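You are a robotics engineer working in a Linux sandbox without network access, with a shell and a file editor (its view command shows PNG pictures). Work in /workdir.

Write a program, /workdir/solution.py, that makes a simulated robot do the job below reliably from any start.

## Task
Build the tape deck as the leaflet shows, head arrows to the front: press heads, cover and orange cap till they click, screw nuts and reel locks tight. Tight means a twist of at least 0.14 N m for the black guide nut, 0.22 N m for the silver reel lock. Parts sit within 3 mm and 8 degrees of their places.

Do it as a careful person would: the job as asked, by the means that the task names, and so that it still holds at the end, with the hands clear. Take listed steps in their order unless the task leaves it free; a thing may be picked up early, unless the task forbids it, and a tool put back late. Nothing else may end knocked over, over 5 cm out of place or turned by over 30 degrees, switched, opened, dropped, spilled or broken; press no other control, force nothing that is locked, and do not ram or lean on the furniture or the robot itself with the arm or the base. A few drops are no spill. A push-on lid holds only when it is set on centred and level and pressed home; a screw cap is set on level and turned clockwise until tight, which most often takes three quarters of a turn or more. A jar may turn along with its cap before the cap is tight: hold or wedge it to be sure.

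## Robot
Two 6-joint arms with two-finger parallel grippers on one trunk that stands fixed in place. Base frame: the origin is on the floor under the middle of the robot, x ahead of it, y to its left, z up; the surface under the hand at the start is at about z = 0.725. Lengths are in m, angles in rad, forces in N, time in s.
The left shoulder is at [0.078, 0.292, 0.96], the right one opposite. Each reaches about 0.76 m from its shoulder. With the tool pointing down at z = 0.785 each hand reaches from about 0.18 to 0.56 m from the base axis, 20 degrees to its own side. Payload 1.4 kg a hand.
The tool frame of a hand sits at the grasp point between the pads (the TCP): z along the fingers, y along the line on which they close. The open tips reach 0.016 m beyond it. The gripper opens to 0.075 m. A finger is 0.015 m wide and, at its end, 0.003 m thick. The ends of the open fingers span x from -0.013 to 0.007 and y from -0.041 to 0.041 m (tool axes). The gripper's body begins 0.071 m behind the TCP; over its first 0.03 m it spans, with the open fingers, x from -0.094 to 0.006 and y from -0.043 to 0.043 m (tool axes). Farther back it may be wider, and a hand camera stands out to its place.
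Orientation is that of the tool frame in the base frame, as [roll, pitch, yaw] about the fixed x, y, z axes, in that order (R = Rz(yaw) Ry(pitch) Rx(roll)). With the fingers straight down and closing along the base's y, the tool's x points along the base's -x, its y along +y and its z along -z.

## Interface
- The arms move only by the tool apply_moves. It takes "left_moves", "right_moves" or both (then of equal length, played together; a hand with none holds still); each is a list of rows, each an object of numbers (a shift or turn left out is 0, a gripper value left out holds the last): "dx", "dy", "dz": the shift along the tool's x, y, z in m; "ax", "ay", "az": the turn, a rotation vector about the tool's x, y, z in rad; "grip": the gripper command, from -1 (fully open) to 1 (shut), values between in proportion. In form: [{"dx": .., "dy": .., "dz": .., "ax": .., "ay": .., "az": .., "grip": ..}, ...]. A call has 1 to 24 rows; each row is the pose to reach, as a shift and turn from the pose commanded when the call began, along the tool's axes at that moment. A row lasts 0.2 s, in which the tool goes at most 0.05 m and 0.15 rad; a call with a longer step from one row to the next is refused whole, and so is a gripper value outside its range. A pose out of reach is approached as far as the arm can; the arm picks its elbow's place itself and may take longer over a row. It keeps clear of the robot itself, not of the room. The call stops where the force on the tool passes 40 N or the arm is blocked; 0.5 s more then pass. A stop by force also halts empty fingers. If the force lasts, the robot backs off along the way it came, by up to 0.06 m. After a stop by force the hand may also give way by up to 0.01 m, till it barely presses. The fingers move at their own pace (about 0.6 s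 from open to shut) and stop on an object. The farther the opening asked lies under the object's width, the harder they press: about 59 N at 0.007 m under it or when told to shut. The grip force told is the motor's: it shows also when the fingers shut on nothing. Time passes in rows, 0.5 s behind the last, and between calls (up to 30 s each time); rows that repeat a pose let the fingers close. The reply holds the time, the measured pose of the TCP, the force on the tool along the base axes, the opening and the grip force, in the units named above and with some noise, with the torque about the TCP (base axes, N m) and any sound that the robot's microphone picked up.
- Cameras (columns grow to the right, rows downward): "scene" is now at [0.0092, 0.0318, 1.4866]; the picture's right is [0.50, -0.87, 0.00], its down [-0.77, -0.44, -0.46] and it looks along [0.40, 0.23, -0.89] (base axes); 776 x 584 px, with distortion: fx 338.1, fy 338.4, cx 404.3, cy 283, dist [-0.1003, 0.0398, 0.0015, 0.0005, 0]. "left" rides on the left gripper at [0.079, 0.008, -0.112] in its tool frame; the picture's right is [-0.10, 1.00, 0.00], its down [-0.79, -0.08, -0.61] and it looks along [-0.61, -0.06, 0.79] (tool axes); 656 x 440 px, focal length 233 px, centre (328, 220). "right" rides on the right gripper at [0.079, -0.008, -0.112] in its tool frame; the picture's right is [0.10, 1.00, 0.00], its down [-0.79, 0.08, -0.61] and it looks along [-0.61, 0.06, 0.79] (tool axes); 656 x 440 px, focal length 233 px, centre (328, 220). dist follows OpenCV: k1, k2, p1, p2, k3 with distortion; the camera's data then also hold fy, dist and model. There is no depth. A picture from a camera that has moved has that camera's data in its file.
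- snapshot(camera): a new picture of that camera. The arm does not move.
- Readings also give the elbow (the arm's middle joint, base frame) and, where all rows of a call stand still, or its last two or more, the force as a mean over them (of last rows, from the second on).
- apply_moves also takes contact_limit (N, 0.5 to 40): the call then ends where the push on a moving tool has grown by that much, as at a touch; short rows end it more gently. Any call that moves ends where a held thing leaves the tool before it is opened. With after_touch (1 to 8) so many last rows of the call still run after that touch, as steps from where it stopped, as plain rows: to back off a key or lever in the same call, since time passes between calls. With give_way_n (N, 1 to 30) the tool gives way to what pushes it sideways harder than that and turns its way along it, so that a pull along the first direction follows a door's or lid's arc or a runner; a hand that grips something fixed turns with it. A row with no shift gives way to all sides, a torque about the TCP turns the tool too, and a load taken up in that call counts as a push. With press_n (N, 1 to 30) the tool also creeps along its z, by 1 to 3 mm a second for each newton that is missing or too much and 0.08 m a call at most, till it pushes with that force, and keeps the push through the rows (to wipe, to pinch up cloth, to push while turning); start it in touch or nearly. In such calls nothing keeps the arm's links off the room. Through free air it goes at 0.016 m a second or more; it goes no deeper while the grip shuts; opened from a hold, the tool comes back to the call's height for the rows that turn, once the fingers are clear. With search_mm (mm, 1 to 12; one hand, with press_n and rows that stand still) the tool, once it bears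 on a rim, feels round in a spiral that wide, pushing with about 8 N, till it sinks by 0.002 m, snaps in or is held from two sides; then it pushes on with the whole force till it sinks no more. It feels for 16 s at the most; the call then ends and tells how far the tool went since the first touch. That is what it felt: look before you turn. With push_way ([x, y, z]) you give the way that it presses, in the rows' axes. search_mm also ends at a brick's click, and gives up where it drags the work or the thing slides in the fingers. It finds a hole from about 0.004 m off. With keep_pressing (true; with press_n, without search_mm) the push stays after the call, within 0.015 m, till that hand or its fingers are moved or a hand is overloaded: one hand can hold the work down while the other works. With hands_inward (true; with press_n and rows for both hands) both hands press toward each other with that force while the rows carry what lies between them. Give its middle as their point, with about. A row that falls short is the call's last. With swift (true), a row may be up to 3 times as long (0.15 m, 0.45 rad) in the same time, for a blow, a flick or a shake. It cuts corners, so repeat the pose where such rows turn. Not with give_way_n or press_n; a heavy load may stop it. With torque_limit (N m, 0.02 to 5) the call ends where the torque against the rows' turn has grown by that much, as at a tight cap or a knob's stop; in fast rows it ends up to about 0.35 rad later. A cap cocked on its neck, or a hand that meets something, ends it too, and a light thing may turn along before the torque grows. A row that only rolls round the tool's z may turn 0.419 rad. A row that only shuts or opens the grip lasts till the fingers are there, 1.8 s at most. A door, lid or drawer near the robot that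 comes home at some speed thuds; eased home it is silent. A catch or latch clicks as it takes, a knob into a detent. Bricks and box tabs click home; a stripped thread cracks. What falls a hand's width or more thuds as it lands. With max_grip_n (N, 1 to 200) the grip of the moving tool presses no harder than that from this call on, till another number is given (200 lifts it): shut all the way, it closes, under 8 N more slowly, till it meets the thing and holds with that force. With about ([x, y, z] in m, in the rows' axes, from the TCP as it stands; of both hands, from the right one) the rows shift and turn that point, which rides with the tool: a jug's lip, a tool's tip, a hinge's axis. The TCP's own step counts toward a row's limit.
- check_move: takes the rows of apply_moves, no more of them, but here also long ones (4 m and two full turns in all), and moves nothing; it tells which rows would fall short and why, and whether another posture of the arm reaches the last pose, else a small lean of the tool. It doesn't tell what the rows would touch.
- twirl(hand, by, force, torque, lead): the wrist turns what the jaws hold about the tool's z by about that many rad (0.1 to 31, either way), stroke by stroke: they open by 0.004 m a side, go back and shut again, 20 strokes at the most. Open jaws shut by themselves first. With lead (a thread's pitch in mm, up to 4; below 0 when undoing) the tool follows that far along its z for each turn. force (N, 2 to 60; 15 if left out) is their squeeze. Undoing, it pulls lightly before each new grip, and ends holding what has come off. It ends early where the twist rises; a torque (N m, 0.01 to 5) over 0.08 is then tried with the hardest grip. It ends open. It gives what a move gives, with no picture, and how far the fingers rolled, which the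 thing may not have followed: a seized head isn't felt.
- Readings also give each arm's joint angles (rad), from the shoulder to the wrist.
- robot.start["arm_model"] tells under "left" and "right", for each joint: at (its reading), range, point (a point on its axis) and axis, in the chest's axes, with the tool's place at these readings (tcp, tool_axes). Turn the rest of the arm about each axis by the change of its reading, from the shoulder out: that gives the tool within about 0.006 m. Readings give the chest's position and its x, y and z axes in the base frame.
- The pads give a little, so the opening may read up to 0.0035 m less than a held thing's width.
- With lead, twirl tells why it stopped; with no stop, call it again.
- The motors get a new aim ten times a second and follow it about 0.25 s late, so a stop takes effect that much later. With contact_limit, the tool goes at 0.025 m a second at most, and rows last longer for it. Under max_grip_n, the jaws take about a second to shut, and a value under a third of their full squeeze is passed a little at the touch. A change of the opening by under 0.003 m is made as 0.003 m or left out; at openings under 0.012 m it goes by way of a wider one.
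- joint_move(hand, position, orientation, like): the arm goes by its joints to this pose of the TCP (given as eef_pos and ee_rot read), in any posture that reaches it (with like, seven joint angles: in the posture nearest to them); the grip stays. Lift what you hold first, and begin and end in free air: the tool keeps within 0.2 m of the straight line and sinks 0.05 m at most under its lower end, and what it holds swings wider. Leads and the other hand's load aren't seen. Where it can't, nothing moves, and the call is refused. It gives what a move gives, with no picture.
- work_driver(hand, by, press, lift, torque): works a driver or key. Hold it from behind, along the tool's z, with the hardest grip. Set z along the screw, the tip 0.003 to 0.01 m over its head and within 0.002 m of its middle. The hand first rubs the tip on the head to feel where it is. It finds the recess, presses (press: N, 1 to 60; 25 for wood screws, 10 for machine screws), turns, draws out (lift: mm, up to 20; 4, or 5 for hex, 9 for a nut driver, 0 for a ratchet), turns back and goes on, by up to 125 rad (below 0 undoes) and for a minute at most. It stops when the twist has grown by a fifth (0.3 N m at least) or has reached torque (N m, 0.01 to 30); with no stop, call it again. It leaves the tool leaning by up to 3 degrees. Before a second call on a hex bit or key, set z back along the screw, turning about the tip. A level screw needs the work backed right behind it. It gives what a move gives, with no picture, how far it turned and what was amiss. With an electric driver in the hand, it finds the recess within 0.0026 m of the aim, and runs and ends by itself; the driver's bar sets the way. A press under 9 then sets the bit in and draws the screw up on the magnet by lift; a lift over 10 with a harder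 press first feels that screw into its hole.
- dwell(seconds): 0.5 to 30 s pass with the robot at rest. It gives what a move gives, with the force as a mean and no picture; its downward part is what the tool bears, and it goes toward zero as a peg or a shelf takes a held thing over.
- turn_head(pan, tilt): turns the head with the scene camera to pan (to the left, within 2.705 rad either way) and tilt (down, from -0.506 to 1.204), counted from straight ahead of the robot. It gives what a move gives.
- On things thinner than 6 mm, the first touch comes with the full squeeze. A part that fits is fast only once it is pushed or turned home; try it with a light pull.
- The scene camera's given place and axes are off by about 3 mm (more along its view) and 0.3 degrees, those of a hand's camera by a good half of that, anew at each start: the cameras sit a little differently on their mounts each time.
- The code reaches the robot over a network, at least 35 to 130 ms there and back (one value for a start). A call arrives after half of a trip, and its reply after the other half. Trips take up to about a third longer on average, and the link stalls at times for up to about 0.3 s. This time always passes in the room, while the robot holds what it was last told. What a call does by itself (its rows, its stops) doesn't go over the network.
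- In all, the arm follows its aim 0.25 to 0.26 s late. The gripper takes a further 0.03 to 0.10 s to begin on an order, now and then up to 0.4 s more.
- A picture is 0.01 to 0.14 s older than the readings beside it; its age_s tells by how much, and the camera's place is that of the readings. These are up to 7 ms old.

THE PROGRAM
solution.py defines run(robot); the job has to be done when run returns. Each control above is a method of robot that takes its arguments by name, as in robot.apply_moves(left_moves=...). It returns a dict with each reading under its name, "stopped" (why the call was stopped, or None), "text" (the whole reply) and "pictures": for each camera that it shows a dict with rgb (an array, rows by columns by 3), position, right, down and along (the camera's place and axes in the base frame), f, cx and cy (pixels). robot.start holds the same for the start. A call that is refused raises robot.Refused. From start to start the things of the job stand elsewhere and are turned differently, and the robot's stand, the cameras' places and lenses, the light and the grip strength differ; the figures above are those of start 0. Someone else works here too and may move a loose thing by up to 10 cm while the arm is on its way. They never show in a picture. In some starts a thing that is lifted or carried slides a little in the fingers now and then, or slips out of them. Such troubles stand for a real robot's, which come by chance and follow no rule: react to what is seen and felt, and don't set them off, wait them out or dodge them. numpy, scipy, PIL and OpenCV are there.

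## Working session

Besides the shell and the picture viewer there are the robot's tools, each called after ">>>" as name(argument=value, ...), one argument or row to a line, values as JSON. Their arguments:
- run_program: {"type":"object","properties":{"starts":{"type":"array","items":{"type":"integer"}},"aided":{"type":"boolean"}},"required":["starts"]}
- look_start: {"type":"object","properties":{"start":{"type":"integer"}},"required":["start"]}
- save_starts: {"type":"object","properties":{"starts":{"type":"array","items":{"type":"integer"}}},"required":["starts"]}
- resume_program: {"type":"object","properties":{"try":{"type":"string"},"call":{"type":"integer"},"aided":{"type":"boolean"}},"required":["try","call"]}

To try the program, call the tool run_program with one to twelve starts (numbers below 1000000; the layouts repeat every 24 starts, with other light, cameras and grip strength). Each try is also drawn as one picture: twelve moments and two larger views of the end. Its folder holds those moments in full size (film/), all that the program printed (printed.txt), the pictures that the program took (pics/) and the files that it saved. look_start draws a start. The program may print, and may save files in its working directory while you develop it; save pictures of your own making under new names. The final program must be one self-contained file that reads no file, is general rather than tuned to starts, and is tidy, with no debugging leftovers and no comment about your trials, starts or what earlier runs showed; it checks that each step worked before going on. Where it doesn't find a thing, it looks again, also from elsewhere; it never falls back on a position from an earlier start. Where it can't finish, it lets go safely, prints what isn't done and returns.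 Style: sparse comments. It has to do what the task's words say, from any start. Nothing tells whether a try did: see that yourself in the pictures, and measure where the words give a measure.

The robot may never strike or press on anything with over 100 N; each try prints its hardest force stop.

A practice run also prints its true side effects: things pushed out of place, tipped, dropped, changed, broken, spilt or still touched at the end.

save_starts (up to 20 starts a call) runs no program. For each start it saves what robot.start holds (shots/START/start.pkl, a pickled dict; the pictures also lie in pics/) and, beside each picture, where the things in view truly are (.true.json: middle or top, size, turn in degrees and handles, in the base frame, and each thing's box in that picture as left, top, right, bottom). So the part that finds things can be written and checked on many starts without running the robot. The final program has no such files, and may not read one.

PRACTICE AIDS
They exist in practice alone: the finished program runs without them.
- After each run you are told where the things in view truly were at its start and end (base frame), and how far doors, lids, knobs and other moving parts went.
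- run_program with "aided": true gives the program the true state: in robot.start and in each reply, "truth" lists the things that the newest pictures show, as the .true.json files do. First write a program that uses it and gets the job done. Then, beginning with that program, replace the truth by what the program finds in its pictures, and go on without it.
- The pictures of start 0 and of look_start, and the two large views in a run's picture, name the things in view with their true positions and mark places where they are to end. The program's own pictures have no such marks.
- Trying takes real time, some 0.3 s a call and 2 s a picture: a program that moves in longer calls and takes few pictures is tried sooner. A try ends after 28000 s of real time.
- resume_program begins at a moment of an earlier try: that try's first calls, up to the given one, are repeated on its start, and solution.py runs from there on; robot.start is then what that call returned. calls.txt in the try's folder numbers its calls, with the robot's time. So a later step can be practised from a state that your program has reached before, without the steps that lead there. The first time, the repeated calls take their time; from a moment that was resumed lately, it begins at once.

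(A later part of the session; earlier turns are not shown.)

```bash
cd /workdir && cat src/10_base.py src/20_models.py src/30_vision.py src/35_search.py
```

```text
"""Builds the tape deck. Lengths are in mm, angles in rad, poses are 4x4 matrices in the base frame."""
import copy
from functools import cached_property, partial

import cv2
import numpy as np
from scipy.ndimage import gaussian_filter1d
from scipy.spatial import ConvexHull
from scipy.spatial.transform import Rotation

DEG = np.pi / 180
UP = np.array([0., 0., 1.])
TABLE_Z, BOARD_Z, DECK_Z = 725., 737., 787.


class Setback(Exception):
    """Something went wrong that another attempt may get past."""


# ---------------------------------------------------------------- geometry

def frame(at=(0, 0, 0), turn=(0, 0, 0)):
    T = np.eye(4)
    T[:3, :3] = cv2.Rodrigues(np.array(turn, float))[0]
    T[:3, 3] = at
    return T


def spin(angle, at=(0, 0, 0)):
    return frame(at, (0, 0, angle))


def rolled(degrees):
    return frame(turn=(degrees * DEG, 0, 0))


def inv(T):
    return np.linalg.inv(T)


def put(T, points):
    return np.asarray(points, float) @ T[:3, :3].T + T[:3, 3]


def twist(A, B):
    """Shift and turn from pose A to pose B, in the axes they are given in."""
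    return np.r_[B[:3, 3] - A[:3, 3], Rotation.from_matrix(B[:3, :3] @ A[:3, :3].T).as_rotvec()]


def nudge(T, step):
    moved = frame(T[:3, 3] + step[:3], step[3:])
    moved[:3, :3] = moved[:3, :3] @ T[:3, :3]
    return moved


def lift(T, height):
    return frame((0, 0, height)) @ T


def swing(T, centre, turn):
    return frame(centre, turn) @ frame(-np.asarray(centre)) @ T


def norm(v):
    return np.linalg.norm(v, axis=-1)


def wrap(angle):
    return (angle + np.pi) % (2 * np.pi) - np.pi


def yaw_of(T):
    return np.arctan2(T[1, 0], T[0, 0])


def tilt_of(T):
    return np.arccos(np.clip(T[2, 2], -1, 1))


def circle(n):
    a = (np.arange(n) + .5) * 2 * np.pi / n
    return np.c_[np.cos(a), np.sin(a), np.zeros(n)]


def corners(xs, ys, zs):
    return np.array([(x, y, z) for x in xs for y in ys for z in zs], float)


class Solids:
    """Convex pieces, as bounding planes and as points on their edges."""
    FACES = 20

    def __init__(self, planes=None, points=None):
        self.planes = np.zeros((0, self.FACES, 4)) if planes is None else planes
        self.points = np.zeros((0, 3)) if points is None else points

    @classmethod
    def hull(cls, points, spacing=14):
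        points = np.asarray(points, float)
        planes = np.unique(ConvexHull(points).equations.round(4), axis=0)
        on = np.abs(points @ planes[:, :3].T + planes[:, 3]) < .05
        outline = [points]
        for i, j in zip(*np.nonzero(np.triu(on.astype(int) @ on.T >= 2, 1))):
            outline.append(np.linspace(points[i], points[j], int(norm(points[i] - points[j]) / spacing) + 2)[1:-1])
        return cls(np.resize(planes, (1, cls.FACES, 4)), np.vstack(outline))

    def __add__(self, other):
        return Solids(np.concatenate([self.planes, other.planes]), np.vstack([self.points, other.points]))

    def at(self, T):
        return Solids(self.planes @ inv(T), put(T, self.points))

    def distance(self, points):
        if not len(self.planes) or not len(points):
            return np.inf
        return (self.planes[..., :3] @ points.T + self.planes[..., 3:]).max(1).min()

    def clearance(self, other):
        return min(self.distance(other.points), other.distance(self.points))

    def top(self, points):
        """The height of the highest piece over or under each point."""
        heights = np.zeros(len(points))
        for planes in self.planes:
            rise = planes[:, 2] + 1e-9
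            cut = -(points[:, :2] @ planes[:, :2].T + planes[:, 3]) / rise
            high, low = cut[:, rise > 0].min(1), cut[:, rise < 0].max(1)
            heights = np.where(high > low, np.maximum(heights, high), heights)
        return heights

    def hides(self, eye, points, margin):
        start = (self.planes[..., :3] @ eye + self.planes[..., 3] - margin)[..., None]
        slope = self.planes[..., :3] @ (points - eye).T + 1e-9
        cut = -start / slope
        enter = np.where(slope < 0, cut, 0).max(1)
        return (enter < np.minimum(np.where(slope > 0, cut, 1).min(1), 1)).any(0)



# ---------------------------------------------------------------- shapes

# How the colour changes across an edge, from its outer to its inner side.
ANY = np.zeros(3)
BRIGHT = np.array([.3, .5, .2])
DARK = -BRIGHT
WARM = np.array([1., 0., -1.])
RED = np.array([1., -1., 0.])

# Hues as log(red / green) and log(green / blue), in light under which the deck's top has the colour SLATE.
HUES = {"grey": (.05, .06), "slate": (-.04, -.03), "board": (-.28, .22), "wood": (.19, .35), "green": (-.6, .52),
        "red": (1.05, .14), "brass": (.25, .68), "orange": (.6, .62), "brown": (.4, .3), "pink": (.55, .1),
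        "teal": (-.7, -.05)}
MIRRORS = {"grey": 1, "steel": 1, "brass": 1, "ground": -1}  # metal shows its own hue only where it mirrors the sky
SLATE = np.array([87., 91., 94.])


class Shape:
    """Solids, with the edges (point, tangent, outward, tint, spread) and painted faces that a camera finds."""

    def __init__(self):
        self.solids = Solids()
        self.edges = np.zeros((0, 13))
        self.faces = {}
        self.drums = []
        self.words = []

    @staticmethod
    def rows(points, tangent, out, tint, spread):
        n = len(points)
        return np.column_stack([points] + [np.broadcast_to(v, (n, 3)) for v in (tangent, out, tint)]
                               + [np.full(n, spread)])

    @classmethod
    def stretch(cls, a, b, out, tint, spread, n):
        a, b = np.array(a, float), np.array(b, float)
        return cls.rows(a + (np.arange(n)[:, None] + .5) / n * (b - a), (b - a) / norm(b - a), out, tint, spread)

    def line(self, a, b, out, tint, n, spread=1.):
        self.edges = np.vstack([self.edges, self.stretch(a, b, out, tint, spread, n)])

    def outline(self, points, z, tint, step, spread=1.):
        """A closed polygon, counter-clockwise."""
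        points = np.c_[points, np.full(len(points), z)]
        for a, b in zip(points, np.roll(points, -1, 0)):
            along = (b - a) / norm(b - a)
            self.line(a + along, b - along, np.cross(along, UP), tint, max(1, round(norm(b - a) / step)), spread)

    def ring(self, r, z, tint, at=(0, 0), n=32, spread=1.):
        out = circle(n)
        self.edges = np.vstack([self.edges, self.rows(r * out + (*at, z), np.cross(UP, out), out, tint, spread)])

    def face(self, paint, points, normal=UP):
        rows = np.c_[points, np.broadcast_to(normal, np.shape(points))]
        self.faces[paint] = np.vstack([self.faces.get(paint, np.zeros((0, 6))), rows])

    def drum(self, r, low, high, sides=None, at=(0, 0), rims=False):
        """Its edges are its sides, if they have a tint, and with rims those parts of them that are contours."""
        self.solids += Solids.hull(np.vstack([r * circle(16) + (*at, z) for z in (low, high)]))
        if sides is not None:
            self.drums.append((np.array([*at, 0.]), r, low, high, sides, rims))

    def block(self, xs, ys, zs):
        self.solids += Solids.hull(corners(xs, ys, zs))

    def carrying(self, solids):
        """This shape with something standing on it."""
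        both = copy.copy(self)
        both.solids, both.edges = self.solids + solids, self.edges[solids.top(self.edges) == 0]
        both.faces = {paint: face[solids.top(face) == 0] for paint, face in self.faces.items()}
        return both

    def seen_from(self, eye):
        edges = [self.edges]
        for centre, r, low, high, tint, rims in self.drums:
            d = (eye - centre)[:2]
            if rims:
                out = circle(32)
                for z, way, spread in ((low, -1, 1.5), (high, 1, 1)):
                    contour = (out[:, :2] @ d > r) != (way * (eye[2] - z) > 0)
                    edges.append(self.rows(centre + r * out + z * UP, np.cross(UP, out), out, tint, spread)[contour])
            if norm(d) > max(1.2 * r, .25 * abs(eye[2] - high)):
                for side in (1, -1):
                    a = np.arctan2(d[1], d[0]) + side * np.arccos(r / norm(d))
                    out = np.array([np.cos(a), np.sin(a), 0])
                    foot = centre + r * out
                    edges.append(self.stretch(foot + (low + 1.5) * UP, foot + (high - 1.5) * UP, out, tint, 1.3,
                                              max(2, round((high - low) / 3.5))))
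        return np.vstack(edges)


def rectangle(x0, x1, y0, y1):
    return [(x0, y0), (x1, y0), (x1, y1), (x0, y1)]


# Places on the deck: x to the right and y to the back as seen from its front, z up from its top.
PEGS = [(-60, -70), (-30, -70), (0, -70)]
COVER_PINS = [(-79, -70), (19, -70)]
CAPSTAN, PINCH_PIN = (56, -58), (64, -86)
POSTS = [(-130, -72), (130, -72)]
SPINDLES = [(-83, 45), (83, 45)]
PAINT = .7


def deck_shape():
    s = Shape()
    s.block((-173, 173), (-124, 118.4), (BOARD_Z - DECK_Z, PAINT))
    s.face("slate", np.vstack([corners(range(-156, 157, 12), (0, 111), [PAINT]),
                               corners((-158, 158), range(-104, 112, 12), [PAINT])]))
    s.face("orange", corners(range(-160, 161, 10), [-113], [PAINT]))
    s.line((-160, -115.2, PAINT), (160, -115.2, PAINT), (0, -1, 0), WARM, 40)
    s.line((-160, -111, PAINT), (160, -111, PAINT), (0, 1, 0), WARM, 40)
    s.line((-160, 118.4, PAINT), (160, 118.4, PAINT), (0, 1, 0), ANY, 30, 1.5)
    for side in (1, -1):
        s.line((165 * side, -107, PAINT), (165 * side, 113, PAINT), (-side, 0, 0), WARM, 30, 1.5)
    for at in SPINDLES:
        s.drum(29.8, 0, 11.7, at=at)
        s.face("black", 24 * circle(12) + (*at, 11.7))
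        s.ring(29.8, PAINT, DARK, at, 36)
        s.ring(29.8, 11.7, DARK, at, 36)
        s.drum(3.8, 12, 44, ANY, at)
    for at in POSTS:
        s.drum(2.9, 0, 35, ANY, at)
    s.block((-85.6, 25.8), (-88.8, -51.2), (0, 6))
    s.outline(rectangle(-85.6, 25.8, -88.8, -51.2), 6, BRIGHT, 5, 1.5)
    for x, y in PEGS:
        s.block((x - 4.9, x + 4.9), (y - 5.9, y + 5.9), (6, 12.2))
        s.outline(rectangle(x - 4.9, x + 4.9, y - 5.9, y + 5.9), 12.2, ANY, 3.5)
    for at in COVER_PINS:
        s.drum(2.45, 6, 15, ANY, at)
    s.drum(9.7, 0, 6, at=CAPSTAN)
    s.ring(9.7, 5.9, WARM, CAPSTAN, 20)
    s.drum(2.9, 6, 30, ANY, CAPSTAN)
    s.block((57, 102), (-92, -78), (0, 7))
    s.drum(2.9, 7, 32, ANY, PINCH_PIN)
    # lettering: its centre of brightness and half size
    s.words = [(-96.25, -28.7, 18, 7), (99.6, -28.9, 21, 7), (-60, -97.9, 15, 6.5), (-30.75, -97.8, 11, 6.5),
               (-.7, -97.8, 13, 6.5), (1.4, 103.8, 21, 9)]
    return s


def board_shape():
    s = Shape()
    s.block((-150, 150), (-350, 350), (-40, 0))
    s.outline(rectangle(-148.5, 148.5, -348.5, 348.5), 0, -RED, 8)
    return s


DECK, BOARD = deck_shape(), board_shape()
TABLE = Solids.hull(corners((100, 1200), (-1200, 1200), (TABLE_Z - 100, TABLE_Z)))
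BODY = Solids.hull(corners((0, 170), (-470, 470), (600, 870))) + Solids.hull(corners((0, 125), (-470, 470), (870, 1100)))
STAND = Solids.hull([(x + 172 + z / 5, y, z) for x in (0, 100) for y in (-260, 260) for z in (-12, 300)])

FINGER = [(-7.5, 0, 16), (7, 0, 16), (-7.5, 3, 16), (7, 3, 16), (7, 0, -57), (7, 20, -57), (7, 20, -48),
          (-55, 0, -32), (-78, 0, -45), (-78, 0, -57), (-78, 20, -57), (-78, 20, -48)]
FINGERS = [Solids.hull(np.array(FINGER) * (1, side, 1), 5) for side in (1, -1)]
PALM = (Solids.hull(corners((-94, 6), (-46, 46), (-100, -57)))
        + Solids.hull(corners((-74, -14), (-30, 30), (-240, -100))))
CAMERA_BOX = Solids.hull(corners((0, 98), (-22, 22), (-135, -105)))


def gripper(opening):
    return FINGERS[0].at(frame((0, opening / 2, 0))) + FINGERS[1].at(frame((0, -opening / 2, 0))) + PALM


def fingertips(T, opening):
    return put(T, corners((-7.5, 7), (-opening / 2 - 2, opening / 2 + 2), [16]))


def head_shape(paint):
    s = Shape()
    plan = [(8.9, 10.7), (-8.9, 10.7), (-8.9, -8), (-5, -10.1), (0, -10.7), (5, -10.1), (8.9, -8)]
    s.solids += Solids.hull([(x, y, z) for x, y in plan for z in (0, 20.8)])
    for z, way in ((0, -1), (20.8, 1)):
        s.outline(plan, z, ANY, 3, 1.5)
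        s.face(paint, np.vstack([corners((-7, 7), (-6, 0, 5), [z]), corners((-6, 0, 6), [8.5], [z])]), way * UP)
        s.face(paint, corners([8.9 * way], (-5, 1, 8), (3, 10, 18)), (way, 0, 0))
        s.face(paint, corners((-6, 6), [10.3 * way], (3, 10, 18)), (0, way, 0))
    for x, y in plan[:3] + plan[-1:]:
        s.line((x, y, 2), (x, y, 19), (np.sign(x), np.sign(y), 0), ANY, 5, 1.5)
    s.outline([(4.3, 2.7), (-4.3, 2.7), (0, -7.3)], 21, BRIGHT, 1.6, .7)
    s.face("steel", [(-1.3, .7, 21), (1.3, .7, 21), (0, -.5, 21), (0, -2.5, 21)])
    s.outline(rectangle(-5.5, 5.5, -6.5, 6.5), 0, DARK, 2.5)
    return s


def cover_shape():
    s = Shape()
    s.block((-56, 56), (-19, 19), (26, 28))
    s.outline(rectangle(-56, 56, -19, 19), 28, ANY, 5, 1.8)
    s.outline(rectangle(-50, 50, -3, 3), 28, WARM, 4)
    s.face("grey", corners(range(-52, 53, 13), (-14, 14), [28]))
    s.face("grey", corners(range(-39, 40, 13), (-10, 10), [26]), -UP)
    s.face("orange", corners(range(-48, 49, 8), [0], [28]))
    for side in (-1, 1):
        s.line((50 * side, -2, 28), (50 * side, 2, 28), (side, 0, 0), WARM, 4)
        s.block((-56, 56), (16.5 * side, 19 * side), (16.3, 26))
        s.line((-55, 19 * side, 16.3), (55, 19 * side, 16.3), (0, side, 0), ANY, 16, 1.8)
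        s.face("grey", corners(range(-52, 53, 13), [19 * side], [22]), (0, side, 0))
        s.drum(6.1, 0, 26, ANY, (49 * side, 0))
        s.ring(6.1, 0, ANY, (49 * side, 0), 10, 1.5)
        s.face("grey", 6.1 * circle(8) + (49 * side, 0, 9), circle(8))
        for x in (-56, 56):
            s.line((x, 19 * side, 17), (x, 19 * side, 27), (np.sign(x), 0, 0), ANY, 4, 1.5)
    return s


def round_shape(r, height, paint, tint=ANY, bore=None, faint=False):
    """With faint, its ends hardly stand out from its side."""
    s = Shape()
    s.drum(r, 0, height, tint, rims=faint)
    s.face(paint, np.vstack([r * circle(12) + (0, 0, z * height) for z in (.25, .75)]), np.vstack([circle(12)] * 2))
    for z, way in ((0, -1), (height, 1)):
        if not faint:
            s.ring(r, z, ANY, spread=1 if z else 1.5)
        s.face(paint, (r * .75 if bore is None else max(r * .75, (r + bore) / 2)) * circle(12) + (0, 0, z), way * UP)
        if bore:
            s.ring(bore, z, DARK, n=16, spread=1.3)
    if not bore:
        s.face("plain", 3.8 * circle(8) + (0, 0, height))
        s.ring(3.5, 0, ANY, n=16)
    return s


def pinch_shape():
    s = round_shape(14, 14, "black", bore=3.4)
    for z, way in ((0, -1), (14, 1)):
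        s.ring(7, z, WARM, n=24)
        s.face("brass", 5.3 * circle(8) + (0, 0, z), way * UP)
    return s


def roller_shape():
    s = Shape()
    s.drum(10.8, 3.3, 12.7, ANY)
    for r, z in ((13, 1.6), (10.8, 8), (13, 14.4)):
        s.face("steel", r * circle(24) + (0, 0, z), circle(24))
    for inner, outer, way in ((3.3, 0, -1), (12.7, 16, 1)):
        s.drum(13, *sorted((inner, outer)))
< truncated lines 379-544 >
...hape show at each of some nearby poses."""
        T = poses[len(poses) // 2]
        eye = put(inv(T), self.pose[:3, 3])
        eye, paint, count = eye / norm(eye), np.ones(len(poses)), 0
        for name, face in shape.faces.items():
            facing = face[:, 3:] @ eye
            rise = (2 * facing[:, None] * face[:, 3:] - eye) @ T[2, :3]
            face = face[(facing > .2) & (rise * MIRRORS[name] > .2) if name in MIRRORS else facing > .45, :3]
            if len(face):
                face = face[self.shows(T, face, blockers)]
                count += 1
                paint *= self.pick(self.paints[name], poses, face).mean(1) + .02 if len(face) > 2 else .1
        edges = self.visible_edges(shape, T, blockers)
        if len(edges) < 12:
            return paint * 0, paint * 0
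        _, along, normal = self.normals(edges, T)
        slopes = self.pick(self.slopes, poses, edges[:, :3])
        across, stray = (np.einsum("pnic,ni->pnc", slopes, way) for way in (normal, along))
        tint = edges[:, 9:12]
        response = np.where(tint.any(1), -(across * tint).sum(2), norm(across) / 1.7) - norm(stray) / 1.7
        weight = edges[:, 12] ** -2
        return paint ** (1 / max(count, 1)), np.tanh(np.maximum(response, 0) / .045) @ weight / weight.sum()

    def score(self, shape, poses, blockers):
        paint, edges = self.rate(shape, poses, blockers)
        return paint ** .7 * edges ** 1.3

    def match_edges(self, edges, T, reach):
        """For each edge point: the pixel where the picture has that edge, its normal, and a weight."""
        at, along, normal = self.normals(edges, T)
        steps = np.arange(-reach - 2, reach + 2.1, .5)
        across = at[:, None] + steps[:, None] * normal[:, None]
        profile = sum(self.sample(across + k * along[:, None]) for k in (-.8, 0, .8)) / 3
        slope = 2 * gaussian_filter1d(profile, 1.4, axis=1, order=1)
        tint = edges[:, None, 9:12]
        response = np.where(tint.any(2), -(slope * tint).sum(2), norm(slope) / 1.7)
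        best = (response * np.exp(-.5 * (steps / reach) ** 2))[:, 3:-3].argmax(1) + 3
        before, peak, after = (response[np.arange(len(best)), best + k] for k in (-1, 0, 1))
        fine = np.clip(.5 * (before - after) / np.minimum(before - 2 * peak + after, -1e-6), -1, 1)
        found = (peak > 1.5) & (np.abs(steps[best]) < reach)
        spread = edges[:, 12] * np.hypot(1, 6 / np.maximum(peak, 1))
        return edges[:, :3], at + normal * (steps[best] + fine / 2)[:, None], normal, found / spread ** 2

    def match_words(self, words, T):
        matches = []
        for x, y, a, b in words:
            patch = np.stack(np.meshgrid(np.arange(x - a, x + a + .1, .5), np.arange(y - b, y + b + .1, .5), PAINT), -1)
            patch = patch[:, :, 0]
            light = self.sample(self.project(T, patch)[0]) @ BRIGHT
            ink = np.maximum(light - 1.15 * np.percentile(light, 30, axis=0).mean(), 0)
            if ink.max() > 15:
                pixel = self.project(T, (patch * ink[..., None]).sum((0, 1)) / ink.sum())[0]
                matches.append(([(x, y, PAINT)] * 2, [pixel] * 2, np.eye(2), [6., 6.]))
        return matches

    def fit(self, shape, prior, doubt, blockers, reaches=(6, 4, 3, 2), start=None):
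        """Pulls the shape's pose onto the picture's edges; doubt is the prior pose's covariance."""
        T = prior if start is None else start
        firmness = np.linalg.inv(doubt)
        for k, reach in enumerate(reaches):
            if k % 2 == 0:
                edges = self.visible_edges(shape, T, blockers)
                words = [(x, y, a, b) for x, y, a, b in shape.words if self.shows(
                    T, corners((x - a, x, x + a), (y - b, y + b), [PAINT]), blockers + shape.solids.at(lift(T, -3))).all()]
            if len(edges) < 8:
                return Fit(prior, doubt, 0, 0)
            matches = [self.match_edges(edges, T, reach)] + self.match_words(words, T)
            points, pixels, normals, trust = (np.concatenate(column) for column in zip(*matches))
            for _ in range(3):
                at, local = self.project(T, points)
                depth = np.maximum(local[:, 2], 5)
                pull = np.c_[normals, -(normals * local[:, :2]).sum(1) / depth] * (self.f / depth)[:, None]
                pull = pull @ self.pose[:3, :3].T
                jacobian = np.c_[pull, np.cross(points @ T[:3, :3].T, pull)]
                miss = ((at - pixels) * normals).sum(1)
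                weighted = jacobian.T * (trust / (1 + (4 * miss / reach) ** 2))
                information = weighted @ jacobian + firmness
                T = nudge(T, -np.linalg.solve(information, weighted @ miss + firmness @ twist(prior, T)))
        hits = int(((trust > 0) & (np.abs(miss) < .8)).sum())
        return Fit(T, np.linalg.inv(information), hits, hits / len(miss))


class Fit:
    def __init__(self, pose, doubt, hits, share):
        self.pose, self.doubt, self.hits, self.share = pose, doubt, hits, share


def spread(shift, turn, heading=0.):
    """Covariance of a pose, from its deviations (mm and degrees) along the heading, across it and upwards."""
    axes = np.kron(np.eye(2), spin(heading)[:3, :3])
    return axes @ np.diag(np.r_[np.broadcast_to(shift, 3), np.broadcast_to(turn, 3) * DEG] ** 2) @ axes.T



# ---------------------------------------------------------------- finding things

class Part:
    def __init__(self, kind, pose, score=1.):
        self.kind, self.pose, self.score = kind, pose, score

    @property
    def centre(self):
        return put(self.pose, self.kind.middle)

    @cached_property
    def solids(self):
        return self.kind.shape.solids.at(self.pose)

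    @property
    def low(self):
        return self.solids.points[:, 2].min()

    @property
    def high(self):
        return self.solids.points[:, 2].max()

    @property
    def upright(self):
        return tilt_of(self.pose) < 10 * DEG

    @property
    def merit(self):
        """A large part outranks the small one that a detail of it resembles."""
        return self.score + .02 * min(self.kind.radius, 20)

    def width(self, tool):
        """What it measures between the fingers."""
        share, widths = np.abs(tool[:3, 1] @ self.pose[:3, :3]), self.kind.widths
        return widths[share.argmax()] if self.kind.turns else norm(share[:2]) * widths[0] + share[2] * widths[2]

    def overlaps(self, other):
        """Whether they cannot both be there; a fallen large part may lie across another."""
        across = self.kind is not other.kind and any(part.kind.large and not part.upright for part in (self, other))
        return (norm(self.centre - other.centre) < self.kind.radius + other.kind.radius
                and any(a.kind.bulk.distance(put(inv(a.pose), b.centre[None])) < (not across) * b.kind.size.min() / 3
                        for a, b in ((self, other), (other, self))))


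def resting(kind, turn, at):
    """The pose in which the part, turned like this, rests with its middle over a point of the ground."""
    T = turn @ frame(-kind.middle)
    return frame(at - put(T, kind.shape.solids.points)[:, 2].min() * UP) @ T


def shifted(T, shifts):
    poses = np.tile(T, (len(shifts), 1, 1))
    poses[:, :3, 3] += shifts
    return poses


def square(reach, step):
    offsets = np.arange(-(reach // step), reach // step + 1) * step
    return corners(offsets, offsets, [0])


def flatness(view, point):
    """0 if the camera looks down on the point, up to 1 if it looks so flatly that heights pass for distances."""
    ray = view.pose[:3, 3] - point
    return np.clip(1 - ray[2] / norm(ray) / .5, 0, 1)


def recognise(view, kind, at, reach, blockers, turns):
    """The best match for a part that rests near this point in one of these ways."""
    ray = at - view.pose[:3, 3]
    shifts = square(reach, max(1.4, reach / 8, 1.4 * norm(ray) / view.f))
    stretch = (kind.size[0] / kind.size[1]) ** np.array([.5, -.5, 0]) if kind.large else 1
    guesses = []
    for turn in turns:
        offsets = put(spin(yaw_of(turn) if kind.large else 0), shifts * stretch)
        offsets[:, 2] = .8 * flatness(view, at) * offsets @ ray / norm(ray)
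        poses = shifted(resting(kind, turn, at), offsets)
        scores = view.score(kind.shape, poses, blockers)
        guesses.append(Part(kind, poses[scores.argmax()], scores.max()))
    guesses.sort(key=lambda part: -part.score)
    parts = [refine(view, part, blockers) for part in guesses[:8] if part.score > max(.12, .6 * guesses[0].score)]
    if not parts:
        return Part(kind, frame(at), 0)
    part = weigh(view, max(parts, key=lambda part: part.score), at[2], blockers)
    for _ in range(2 if kind.large and part.score > .2 and not part.upright else 0):
        parts = [weigh(view, refine(view, other, blockers), at[2], blockers) for other in rocked(view, part)]
        part = max([part] + parts, key=lambda part: part.score)
    return part


def rocked(view, part):
    """Guesses round a match for a large part, which may be propped up in any way."""
    turns = [(roll, 0, 0) for roll in (-20, -10, 10, 20)] + [(0, slope, 0) for slope in (-8, 8)]
    poses = [swing(part.pose, part.centre, part.pose[:3, :3] @ turn * DEG) for turn in turns]
    poses += [frame(share * (view.pose[:3, 3] - part.centre)) @ part.pose for share in (-.04, .04)]
    return [Part(part.kind, pose) for pose in poses]


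def weigh(view, part, ground, blockers):
    """A match counts for less if it does not stand out from the ground, or is large and sunk in or mostly hidden."""
    score, large = part.score, part.kind.large
    if ground < BOARD_Z + 5:
        score *= min(1, isolation(view, part, blockers) + .12) ** (.5 if part.upright else 1 if large else 2)
    if large and not part.upright:
        score *= min(1, view.shows(np.eye(4), part.solids.points, blockers).mean() + .12)
        score /= 1 + (max(ground - part.low - 3, 0) / 20) ** 2
    return Part(part.kind, part.pose, score)


def isolation(view, part, blockers):
    """The share of bare ground just outside the part's outline; where a known thing shows there, that counts by half."""
    points = part.solids.points
    rim = points[ConvexHull(view.project(np.eye(4), points)[0], qhull_options="QJ").vertices]
    rim = np.vstack([rim, (rim + np.roll(rim, 1, 0)) / 2])
    rim = rim + 3 * (rim - part.centre) / norm(rim - part.centre)[:, None]
    beyond = rim + .2 * part.kind.large * (rim - view.pose[:3, 3])
    return np.where(view.shows(np.eye(4), beyond, blockers), view.pick(view.paints["ground"], np.eye(4), rim), .5).mean()


def transparency(view, part, deck, blockers):
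    """How well those edges of the deck show that the part would hide."""
    behind, edges = Shape(), view.visible_edges(DECK, deck, blockers)
    behind.edges = edges[part.solids.hides(view.pose[:3, 3], put(deck, edges[:, :3]), 1.5)]
    return view.rate(behind, shifted(deck, square(1, 1)), Solids())[1].max()


def refine(view, part, blockers, raised=0.):
    """The match near a guess for a part that rests so much higher than the guess."""
    kind, tilt = part.kind, tilt_of(part.pose)
    leaning = tilt > 4 * DEG if kind.large else 15 * DEG < tilt % (np.pi / 2) < 75 * DEG
    turn = (12, 12, 12) if leaning else (.4, .4, .01 if kind.turns is None and part.upright else 12)
    doubt = spread((5, 5, 4 if leaning else .5 + kind.radius / 40 + 4 * flatness(view, part.centre)), turn)
    reaches = (7, 5, 3, 2, 2, 2) if kind.large else (4, 3, 2, 2)
    pose = view.fit(kind.shape, lift(part.pose, raised), doubt, blockers, reaches, part.pose).pose
    return Part(kind, pose, view.score(kind.shape, pose[None], blockers)[0])


def likely_spots(view, kind, floor, blockers, by_colour):
    """The points of a grid (3 mm apart) over which the part's paints, or else any edges, stand out; best first."""
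    paints = [paint for paint, face in kind.shape.faces.items()
              if paint not in ("plain", "ground") and face[:, 2].max() > kind.size[2] - 1]
    image = sum(view.paints[paint] for paint in paints) if by_colour else (1 - view.paints["plain"]) / .6
    chance = view.pick(image, np.eye(4), floor + (1.7 if by_colour else 1) * kind.middle)
    size = min(kind.size[0] / 2, 30) / 3
    chance = cv2.GaussianBlur(chance, (0, 0), .6 * size) - cv2.GaussianBlur(chance, (0, 0), 1.6 * size)
    if not by_colour:
        ring = np.abs(norm(np.indices((61, 61)).T - 30) - (kind.size.max() / 2 + 10) / 3) < 1
        chance *= cv2.filter2D(view.pick(view.paints["ground"], np.eye(4), floor), -1, ring / ring.sum()) ** 2
    peaks = (chance == cv2.dilate(chance, np.ones((int(size) * 2 + 1,) * 2))) & (chance > .08)
    spots = floor[peaks][np.argsort(-chance[peaks])]
    near = norm(spots - view.pose[:3, 3]) < 380 + 2 * kind.radius
    return spots[near & view.shows(np.eye(4), spots + 2 * kind.middle, blockers)]


def plan_view(height, step):
    return np.stack(np.meshgrid(np.arange(190, 800, step), np.arange(-800, 800, step), height), -1)[:, :, 0].astype(float)


def find_deck(view, shape):
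    """The deck in the scene camera's picture."""
    grid = plan_view(DECK_Z, 5)
    slate = view.pick(view.paints["slate"] + view.paints["grey"], np.eye(4), grid)
    near_board = cv2.blur(view.pick(view.paints["board"], np.eye(4), grid), (40, 120))
    chance = cv2.blur(slate.clip(0, 1), (46, 46)) * np.sqrt(near_board.clip(0))
    centre, guesses = grid.reshape(-1, 3)[chance.argmax()], []
    for yaw in np.arange(0, 360, 5) * DEG:
        poses = shifted(spin(yaw, centre), square(90, 7.5))
        paint, edges = view.rate(shape, poses, Solids())
        guesses.append(((paint * (edges + .3)).max(), poses[(paint * (edges + .3)).argmax()]))
    fits = [view.fit(shape, T, spread((15, 15, 2), (.4, .4, 5)), Solids(), (6, 4, 3, 2, 2, 2))
            for _, T in sorted(guesses, key=lambda guess: -guess[0])[:10]]
    best = max(fits, key=lambda fit: fit.hits)
    return best.pose if best.share >= .45 else None


def lock_on(view, shape, deck, doubt, blockers):
    """The deck in the picture of a camera that may look some degrees aside from where it is thought to."""
    angles = np.arange(-8, 8.1, 1) * DEG
    poses = np.array([swing(deck, view.pose[:3, 3], turn) for turn in corners(angles, angles, angles)])
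    paint, edges = view.rate(shape, poses, blockers)
    fits = [view.fit(shape, deck, doubt, blockers, (10, 6, 4, 3, 2, 2), poses[k])
            for k in np.argsort(-paint * (edges + .3))[:12:2]]
    return max(fits, key=lambda fit: fit.hits)


def find_board(view, deck):
    grid = plan_view(BOARD_Z, 4)
    green = view.pick(view.paints["board"] - view.paints["wood"] / 2, np.eye(4), grid)
    green = cv2.blur(green, (75, 175), borderType=cv2.BORDER_CONSTANT) * (norm(grid - deck[:3, 3]) < 200)
    if green.max() < .1:
        return None
    centre = grid.reshape(-1, 3)[green.argmax()]
    return view.fit(BOARD, frame(centre), spread((15, 15, 1), (.2, .2, 3)), DECK.solids.at(deck), (8, 5, 3, 2)).pose
```

```bash
cd /workdir && cat src/40_arm.py; cat dev/k.sh dev/cv.py dev/off.py dev/drop.py; ls runs | tail -15
```

```text
# ---------------------------------------------------------------- arm

DOWN = frame(turn=(0, np.pi, 0))
LINKS = np.array([(0, 0, 0), (20, 0, 0), (0, 0, 264), (245, 0, 60), (0, 0, -74), (0, 0, 0)], float)
AXES = np.eye(3)[[2, 1, 1, 1, 0, 2]]
WRIST = np.array([-44, 0, -166.3])
LOWEST = np.array([-2.5, -1.5, -1.33, -3.1, -1.5, -2.06])
HIGHEST = np.array([2.5, 2.05, 1.48, -.035, 1.5, 2.06])
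STIFFNESS = np.array([80, 80, 80, 10, 10, 10]) * 1e3
FRICTION = np.array([.2, .45, .6, .45, .3, .2]) * DEG  # how far a joint lags before it slides
FLEX = np.array([.1, .17, .08, .09, .09, .09])  # give beyond the motor, for each unit of lag under load
HAND_WEIGHT, HAND_LEVER = 6.4, 100.
SHAKE = np.array([.2, .24, -.4, .4, .4, .4]) * DEG
RUN_UP = 2 * FRICTION + np.array([.35, .6, .6, .6, .5, .5]) * DEG


def tool_turn(heading, pitch):
    """Fingers down, then leaning towards the heading; they close across it."""
    return spin(heading) @ frame(turn=(0, -pitch, 0)) @ DOWN


def heading_of(tool):
    return np.arctan2(-tool[0, 1], tool[1, 1])


def pitch_of(tool):
    return np.arcsin(tool[:3, 2] @ spin(heading_of(tool))[:3, 0])


def backed(tool, distance):
    """The tool raised by so much between the planes of its pads."""
    way = UP - tool[2, 1] * tool[:3, 1]
    return frame(distance * way / norm(way)) @ tool


class Linkage:
    def __init__(self, side):
        self.base = np.array([60., 300. if side == "left" else -300., 960.])

    def joints(self, q):
        T, frames = frame(self.base), []
        for link, axis, angle in zip(LINKS, AXES, q):
            T = T @ frame(link, axis * angle)
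            frames.append(T)
        return frames

    def forward(self, q):
        return self.joints(q)[-1] @ frame(WRIST) @ DOWN

    def jacobian(self, q, point):
        frames = np.array(self.joints(q))
        axes = np.einsum("nij,nj->ni", frames[:, :3, :3], AXES)
        return np.c_[np.cross(axes, point - frames[:, :3, 3]), axes].T

    def angles(self, T):
        R = T[:3, :3] @ DOWN[:3, :3]
        wrist = T[:3, 3] - R @ WRIST - self.base
        turn = np.arctan2(wrist[1], wrist[0])
        R = spin(-turn)[:3, :3] @ R
        pitch = np.arctan2(R[0, 2], R[2, 2])
        out = norm(wrist[:2]) - LINKS[1, 0] - LINKS[4, 2] * np.sin(pitch)
        up = wrist[2] - LINKS[4, 2] * np.cos(pitch)
        upper, fore = norm(LINKS[2:4])
        bend = np.arccos(np.clip((out ** 2 + up ** 2 - upper ** 2 - fore ** 2) / (2 * upper * fore), -1, 1))
        shoulder = np.arctan2(out, up) - np.arctan2(fore * np.sin(bend), upper + fore * np.cos(bend))
        elbow = bend - np.arctan2(LINKS[3, 0], LINKS[3, 2])
        return np.array([turn, shoulder, elbow, pitch - shoulder - elbow, -np.arcsin(R[1, 2]),
                         np.arctan2(R[1, 0], R[1, 1])])


def leeway(q):
    """How far the joints are from their limits; a straight elbow counts sooner."""
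    return min((q - LOWEST - (0, 0, .25, 0, 0, 0)).min(), (HIGHEST - q).min())


def sag(q):
    """How far the joints give under the hand's weight."""
    angles = np.cumsum(q[1:4])
    reach = LINKS[2:5, 0] * np.cos(angles) + (LINKS[2:5, 2] - (0, 0, HAND_LEVER)) * np.sin(angles)
    levers = np.r_[0, np.cumsum(reach[::-1])[::-1], -HAND_LEVER * np.sin(q[4]) * np.cos(angles[2]), 0]
    return HAND_WEIGHT * levers * FLEX / STIFFNESS


def carried(T, point):
    """How the point shifts and turns with a shift and turn along the axes of the frame T."""
    R = T[:3, :3]
    return np.block([[R, np.cross(R.T, point - T[:3, 3]).T], [np.zeros((3, 3)), R]])


class Calibration:
    """Kalman filter for what lies between the motors' readings and the hand's true pose, reckoned from the deck."""
    OFFSET, PLAY, BASE, MOUNT = (slice(k, k + 6) for k in range(0, 24, 6))
    PLAY_SIZE = np.array([.15, .08, .08, .13, .14, .14]) * DEG

    def __init__(self, linkage, mount):
        self.linkage, self.mount = linkage, mount
        self.deck, self.base = np.eye(4), np.eye(4)
        self.x = np.zeros(24)
        self.forget()

    def forget(self):
        self.P = np.diag(np.r_[np.array([1.2, 1.2, 1.2, 2.5, 2.5, 2.5]) * DEG, self.PLAY_SIZE,
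                               [7] * 3, np.array([.3, 1, .2]) * DEG, 1.3, 1.3, 2, [.2 * DEG] * 3] ** 2)

    def error(self, q):
        return self.x[self.OFFSET] + self.x[self.PLAY] + sag(q)

    def tool(self, q):
        return self.base @ self.linkage.forward(q + self.error(q))

    def lens(self):
        return self.mount @ frame(*self.x[self.MOUNT].reshape(2, 3))

    def camera(self, q):
        return self.tool(q) @ self.lens()

    def reading(self, T):
        q = self.linkage.angles(inv(self.base) @ T)
        return q - self.error(q)

    def moved(self, travel):
        keep = np.ones(24)
        keep[self.PLAY] = np.exp(-norm(travel) / .3)
        keep[6] *= np.exp(-abs(travel[0]) / .02)
        self.x *= keep
        self.P *= np.outer(keep, keep)
        self.P[self.PLAY, self.PLAY] += np.diag(self.PLAY_SIZE ** 2 * (1 - keep[self.PLAY] ** 2))

    def sensitivity(self, q, point):
        """How a point that rides with the camera shifts and turns with each unknown."""
        joints = self.linkage.jacobian(q + self.error(q), put(inv(self.base), point))
        return np.c_[joints, joints, carried(frame(self.linkage.base), point), carried(self.camera(q), point)]

    def doubt(self, q):
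        H = self.sensitivity(q, self.deck[:3, 3])
        return H @ self.P @ H.T + spread(.1, .02)

    def correct(self, change):
        self.x += change
        self.base = frame(self.x[self.BASE][:3]) @ swing(np.eye(4), self.linkage.base, self.x[self.BASE][3:])

    def saw(self, q, fit):
        doubt = self.doubt(q)
        gain = self.P @ self.sensitivity(q, self.deck[:3, 3]).T @ np.linalg.inv(doubt)
        self.P -= gain @ (doubt - fit.doubt) @ gain.T
        self.correct(-gain @ twist(self.deck, fit.pose))

    def touched(self, q, point, height):
        row = self.sensitivity(q, point)[2]
        row[self.MOUNT] = 0
        gain = self.P @ row / (row @ self.P @ row + .3 ** 2)
        self.P -= np.outer(gain, row @ self.P)
        self.correct(gain * (height - point[2]))


class Arm:
    """Moves are queued as joint readings, and sent by go()."""

    def __init__(self, robot, side):
        self.robot, self.side = robot, side
        self.linkage = Linkage(side)
        self.aim = self.read_pose(robot.start)
        self.q = self.last = self.linkage.angles(self.aim)
        self.calibration = Calibration(self.linkage, inv(self.aim) @ lens_pose(robot.start["pictures"][side]))
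        self.rows, self.heard, self.gain = [], "", 1.
        self.lead, self.glides = None, 0
        self.adrift = False  # a stop leaves the robot's own aim known only roughly
        self.read(robot.start)
        self.goal, self.jaws = self.pose, self.opening

    def read_pose(self, reply):
        turn = Rotation.from_euler("xyz", reply[self.side + "_ee_rot"])
        return frame(np.array(reply[self.side + "_eef_pos"]) * 1e3, turn.as_rotvec())

    def sense(self, T):
        q = self.linkage.angles(T)
        lag = self.linkage.angles(self.aim) - q
        q = q - FLEX * (lag - lag.clip(-FRICTION, FRICTION))
        self.calibration.moved(q - self.q)
        self.q = q

    def read(self, reply):
        """Takes in a reply; tells why its move ended early, if it did."""
        stopped = reply.get("stopped") or next((key for key in reply if "out of reach" in key), None)
        if stopped:
            self.aim, self.adrift = self.read_pose(reply), True
        self.sense(self.read_pose(reply))
        self.opening, self.posture = reply[self.side + "_finger_gap"] * 1e3, list(reply[self.side + "_joint angles"])
        self.force = np.array(reply[self.side + "_contact_force"])
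        self.torque = np.array(reply[self.side + "_ft_torque"])
        self.heard += str(reply.get("heard") or "")
        return stopped

    @property
    def pose(self):
        return self.calibration.tool(self.q)

    def bearing(self, point):
        return np.arctan2(*(point - self.linkage.base)[1::-1])

    def turn_to(self, heading):
        """The turn from the hand's heading to this one, the way round that the wrist can go."""
        ahead = self.bearing(self.goal[:3, 3])
        return wrap(heading - ahead) - wrap(heading_of(self.goal) - ahead)

    def solve(self, T):
        """Joint readings for the pose; the tool leans outwards as far as it must."""
        axis = spin(self.bearing(T[:3, 3]))[:3, 1]
        for lean in np.arange(0, 70, 1.) * DEG:
            q = self.calibration.reading(swing(T, T[:3, 3], -lean * axis))
            if leeway(q) > 0:
                return q
        raise Setback("a pose is out of reach")

    def queue(self, q):
        self.last = np.clip(q, LOWEST + (0, 0, .06, 0, 0, 0), HIGHEST - .005)
        self.rows.append((self.last, self.jaws))

    def cancel(self):
        self.rows, self.last, self.goal = [], self.linkage.angles(self.aim), self.pose

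    def wait(self, rows=1):
        for _ in range(rows):
            self.queue(self.last)

    def fingers(self, opening):
        self.jaws = opening
        self.wait()

    def shake(self):
        """A dying wiggle, which leaves the joints in the middle of their friction."""
        q = self.last
        for share in (1, -1, .7, -.5, .3, 0):
            self.queue(q + share * SHAKE)

    def settle(self):
        """In free air, after a stop: tells the robot its aim afresh."""
        if self.adrift and not self.go():
            aim = self.linkage.forward(self.last)
            try:
                reply = self.robot.joint_move(hand=self.side, position=(aim[:3, 3] / 1e3).tolist(), like=self.posture,
                                              orientation=Rotation.from_matrix(aim[:3, :3]).as_euler("xyz").tolist())
            except self.robot.Refused:
                return
            self.aim, self.adrift = aim, False
            self.read(reply)

    def line(self, T, pace=30):
        step = twist(self.goal, T)
        n = int(max(norm(step[:3]) / pace, norm(step[3:]) / .13)) + 1
        for k in range(1, n + 1):
            self.queue(self.solve(nudge(self.goal, step * k / n)))
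        self.goal = T

    def glide(self, T):
        """Comes down to the pose with a run-up, so that each joint lags as it did before and as it will further down."""
        q = self.solve(T)
        way = q - self.solve(lift(T, -8))
        way = np.where(way < -1e-6, -1, 1) * np.maximum(np.abs(way), RUN_UP)
        if self.lead is None:
            self.lead = -np.sign(way) * FRICTION
        for share in (1, 1, .6, .3, .1, 0, 0):
            self.queue(q + self.lead + share * way)
        self.goal = T

    def learn(self):
        """After a glide through free air: notes how far the aim has to lead the joints."""
        self.goal, self.glides = self.pose, self.glides + 1
        self.lead = self.lead + (self.last - self.q - self.lead) / min(self.glides, 3)

    def sink(self, depth, pace, way=lift):
        """Goes on down after a glide."""
        for step in np.linspace(0, depth, int(abs(depth) / pace) + 2)[1:]:
            self.queue(self.solve(way(self.goal, -step)) + self.lead)
        self.goal = way(self.goal, -depth)
        self.wait()

    def arc(self, centre, turn, pace):
        n = int(norm(turn) / pace) + 1
        for k in range(1, n + 1):
            self.queue(self.solve(swing(self.goal, centre, turn * k / n)))
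        self.goal = swing(self.goal, centre, turn)

    def rise(self, height):
        if self.goal[2, 3] < height - 1:
            self.line(lift(self.goal, height - self.goal[2, 3]))

    def travel(self, T, height):
        """Up to the height, across by the joints, and down to the pose."""
        self.lead, self.glides = None, 0
        self.rise(height)
        self.settle()
        end = lift(T, max(0, height - T[2, 3]))
        a, b = self.last, self.solve(end)
        n = int(max(np.abs(b - a).max() / .125, norm(twist(self.goal, end)[3:]) / .125,
                    norm(end[:3, 3] - self.goal[:3, 3]) / 40)) + 1
        for k in range(1, n + 1):
            A = self.calibration.tool(a + (b - a) * k / n)
            self.queue(self.solve(lift(A, max(0, height - A[2, 3]))))
        self.goal = end
        self.line(T)

    def press(self, point, force):
        """Bears straight down on the point with this force (N), and eases off again."""
        give = force * (1 + FLEX) * self.linkage.jacobian(self.q, point)[2] / STIFFNESS
        for share in (.3, .6, .85, 1, 1, 1, .7, .4, .2, .05):
            self.queue(self.q - share * give)
        self.goal = self.pose

    def go(self, **options):
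        """Sends the queued rows; tells why the arm stopped early, if it did."""
        pending, self.rows = self.rows, []
        limit = np.array([50, .15]) * (3 if options.get("swift") else 1)
        while pending:
            rows, origin, before = [], inv(self.aim), np.zeros(6)
            while pending and len(rows) < 24:
                q, jaws = pending[0]
                T = self.linkage.forward(q)
                if (norm(twist(self.aim, T).reshape(2, 3)) > .95 * limit).any():
                    pending.insert(0, ((self.linkage.angles(self.aim) + q) / 2, jaws))
                    continue
                row = twist(np.eye(4), origin @ T)
                if (norm((row - before).reshape(2, 3)) > .99 * limit).any():
                    break
                pending.pop(0)
                self.aim, before = T, row
                rows.append(dict(zip(("dx", "dy", "dz", "ax", "ay", "az"), (row / ([1e3] * 3 + [1] * 3)).tolist()),
                                 grip=float(np.clip(1 - jaws / 37.5, -1, 1))))
            stopped = self.read(self.robot.apply_moves(**{self.side + "_moves": rows}, **options))
            if stopped:
                self.last, self.goal = self.q, self.pose
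                return stopped

    def park(self):
        self.rise(940)
        self.queue(np.array([1.3 if self.side == "left" else -1.3, -.2, 0, -.5, 0, 0]))
        self.goal = self.calibration.tool(self.last)

    def snapshot(self):
        picture = self.robot.snapshot(camera=self.side)["pictures"][self.side]
        self.sense(lens_pose(picture) @ inv(self.calibration.mount))
        return View(picture, self.calibration.camera(self.q), self.gain)
#!/bin/bash
# k.sh run_start from to [name]: condensed log
awk -v a=$2 -v b=$3 '$1>=a && $1<=b && $1 ~ /^[0-9]+$/' /workdir/runs/$1/out.txt | grep -v " look [a-z]* " | sed 's/  */ /g; s/\[ /[/g; s/\. / /g; s/\.\]/]/g' | sed "s/\(SURVEY [^]]*\]\).*\(${4:-head cover} [0-9][^;]*\).*/\1 \2/; s/\(SURVEY \[[^]]*\]\) .*;.*/\1/; s/stopped in row.*hand)://; s/mount.*//" | cut -c1-${5:-150}
# fallen covers: offline worlds with the parts that were known then
import sys,re;sys.path.insert(0,'/workdir/dev')
from off import *
def known(run,n):
    lines=[l for l in open(rundir(run)+'/out.txt') if ' SURVEY ' in l and int(l.split()[0])<=n]
    P=[]
    for m in re.finditer(r'(\w+) (\w+) ([\d.]+) \[ *([-\d.]+) +([-\d.]+) +([-\d.]+)\] t(\d+)',lines[0]):
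        k=[k for k in KINDS if k.name.split()[-2][:5]==m[1] and k.name.split()[-1]==m[2]][0]
        if k not in (ERASE,RECORD,PLAYBACK,COVER): P.append(Part(k,frame(np.array([float(m[i]) for i in (4,5,6)])-k.middle),float(m[3])))
    return P
_L={}
def world(run,n,lost=None):
    L=_L.get(run) or _L.setdefault(run,load(run));e=entry(L,n);J=job(e);J.sightings=known(run,n)
    J.lost[COVER]=np.array(lost if lost is not None else (500,20,850.));return e,J
# offline Job from a log entry
import sys;sys.path.insert(0,'/workdir/dev')
from show import *
import types,time
_st=pickle.load(open('/workdir/shots/0/start.pkl','rb'))
def entry(L,n): return min(L['log'],key=lambda e:abs(e['pic']['n']-n))
def job(e):
    J=Job(types.SimpleNamespace(start=_st));a=J.arm=J.arms[0];c=a.calibration
    c.deck=e['deck'];J.board=e['board'];a.opening=e['opening'];a.q=a.last=c.reading(e['tool']);a.goal=e['tool'];c.mount=inv(c.tool(a.q))@e['cam']
    J.view=View(picture(e),e['cam'],e['gain']);J.done=[LEAFLET[i] for i in e['done']];J.todo=[s for s in LEAFLET if s not in J.done]
    for s in J.done: J.rig=J.rig.carrying(s.kind.shape.solids.at(s.seat))
    if e['step'] is not None and LEAFLET[e['step']] in J.todo: J.todo.remove(LEAFLET[e['step']]);J.todo.insert(0,LEAFLET[e['step']])
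    return J
def at(e,point,parts,size=75,px=360):
    J=job(e);v=J.view;u,loc=v.project(np.eye(4),np.array([point],float));u=u[0];h=size*v.f/loc[0,2];s=px/2/h
    M=np.float32([[-s,0,px/2+u[0]*s],[0,-s,px*.4+u[1]*s]]);im=cv2.warpAffine(np.uint8(v.rgb[...,::-1]),M,(px,int(px*.8)),flags=cv2.INTER_CUBIC)
    for p in parts:
        ed=v.visible_edges(p.kind.shape,p.pose,J.hand())
        for w in v.project(p.pose,ed[:,:3])[0]: cv2.circle(im,tuple(np.int32((M@[*w,1]).round())),1,(255,0,255),-1)
    cv2.putText(im,f"{e['pic']['n']} "+' '.join(f'{p.score:.2f}' for p in parts),(4,14),0,.5,(0,255,255),1);return im
def desc(p): return f"{p.score:.2f} {p.centre.round()} yaw {yaw_of(p.pose)/DEG:.0f} roll {np.arctan2(p.pose[2,1],p.pose[2,2])/DEG:.0f} slope {np.arcsin(p.pose[2,0])/DEG:.0f} low {p.low:.0f}"

class C(Traced):
    def build(s):
        s.persist('first look', s.prepare); failed = []; s.dropped = set()
        s.rng = np.random.default_rng(int(s.robot.start['pictures']['left']['rgb'].sum()) % 100000)
        for i in (3, 4, 5, 13, 14):
            step = LEAFLET[i]; s.todo.remove(step); s.todo.insert(0, step)
            try: s.carry_out(step); s.tick_off()
            except Setback as e:
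                print('SKIP', e); failed.append(i)
                try: s.recover(step)
                except Setback as e: print('recover failed', e)
                s.todo.remove(step)
        print('failed', failed); s.todo = []
    def set_on(s, step, place):
        if step.kind.large and step.kind not in s.dropped:
            s.dropped.add(step.kind); a = s.arm
            roll = s.rng.choice((-1, 1)) * s.rng.uniform(*((25, 65) if step.kind is COVER else (5, 30))); h = s.rng.uniform(45, 85); P('TESTDROP', round(roll), round(h))
            a.line(lift(a.goal, h)); a.line(frame((*s.rng.uniform(-15, 15, 2), 0)) @ a.goal); s.go()
            try: a.arc(s.load.centre, roll * DEG * a.goal[:3, 0], .1)
            except Setback: a.cancel(); a.arc(s.load.centre, -roll * DEG * a.goal[:3, 0], .1)
            a.wait(2); s.go(); a.fingers(70); a.wait(2); a.go(); raise Setback('test drop')
        return Traced.set_on(s, step, place)
def run(robot): traced(robot, C)
021_start6
021_start7
021_start8
022_start0
022_start1
022_start11
022_start13
022_start17
022_start2
022_start20
022_start22
022_start23
022_start3
022_start7
022_start8
```

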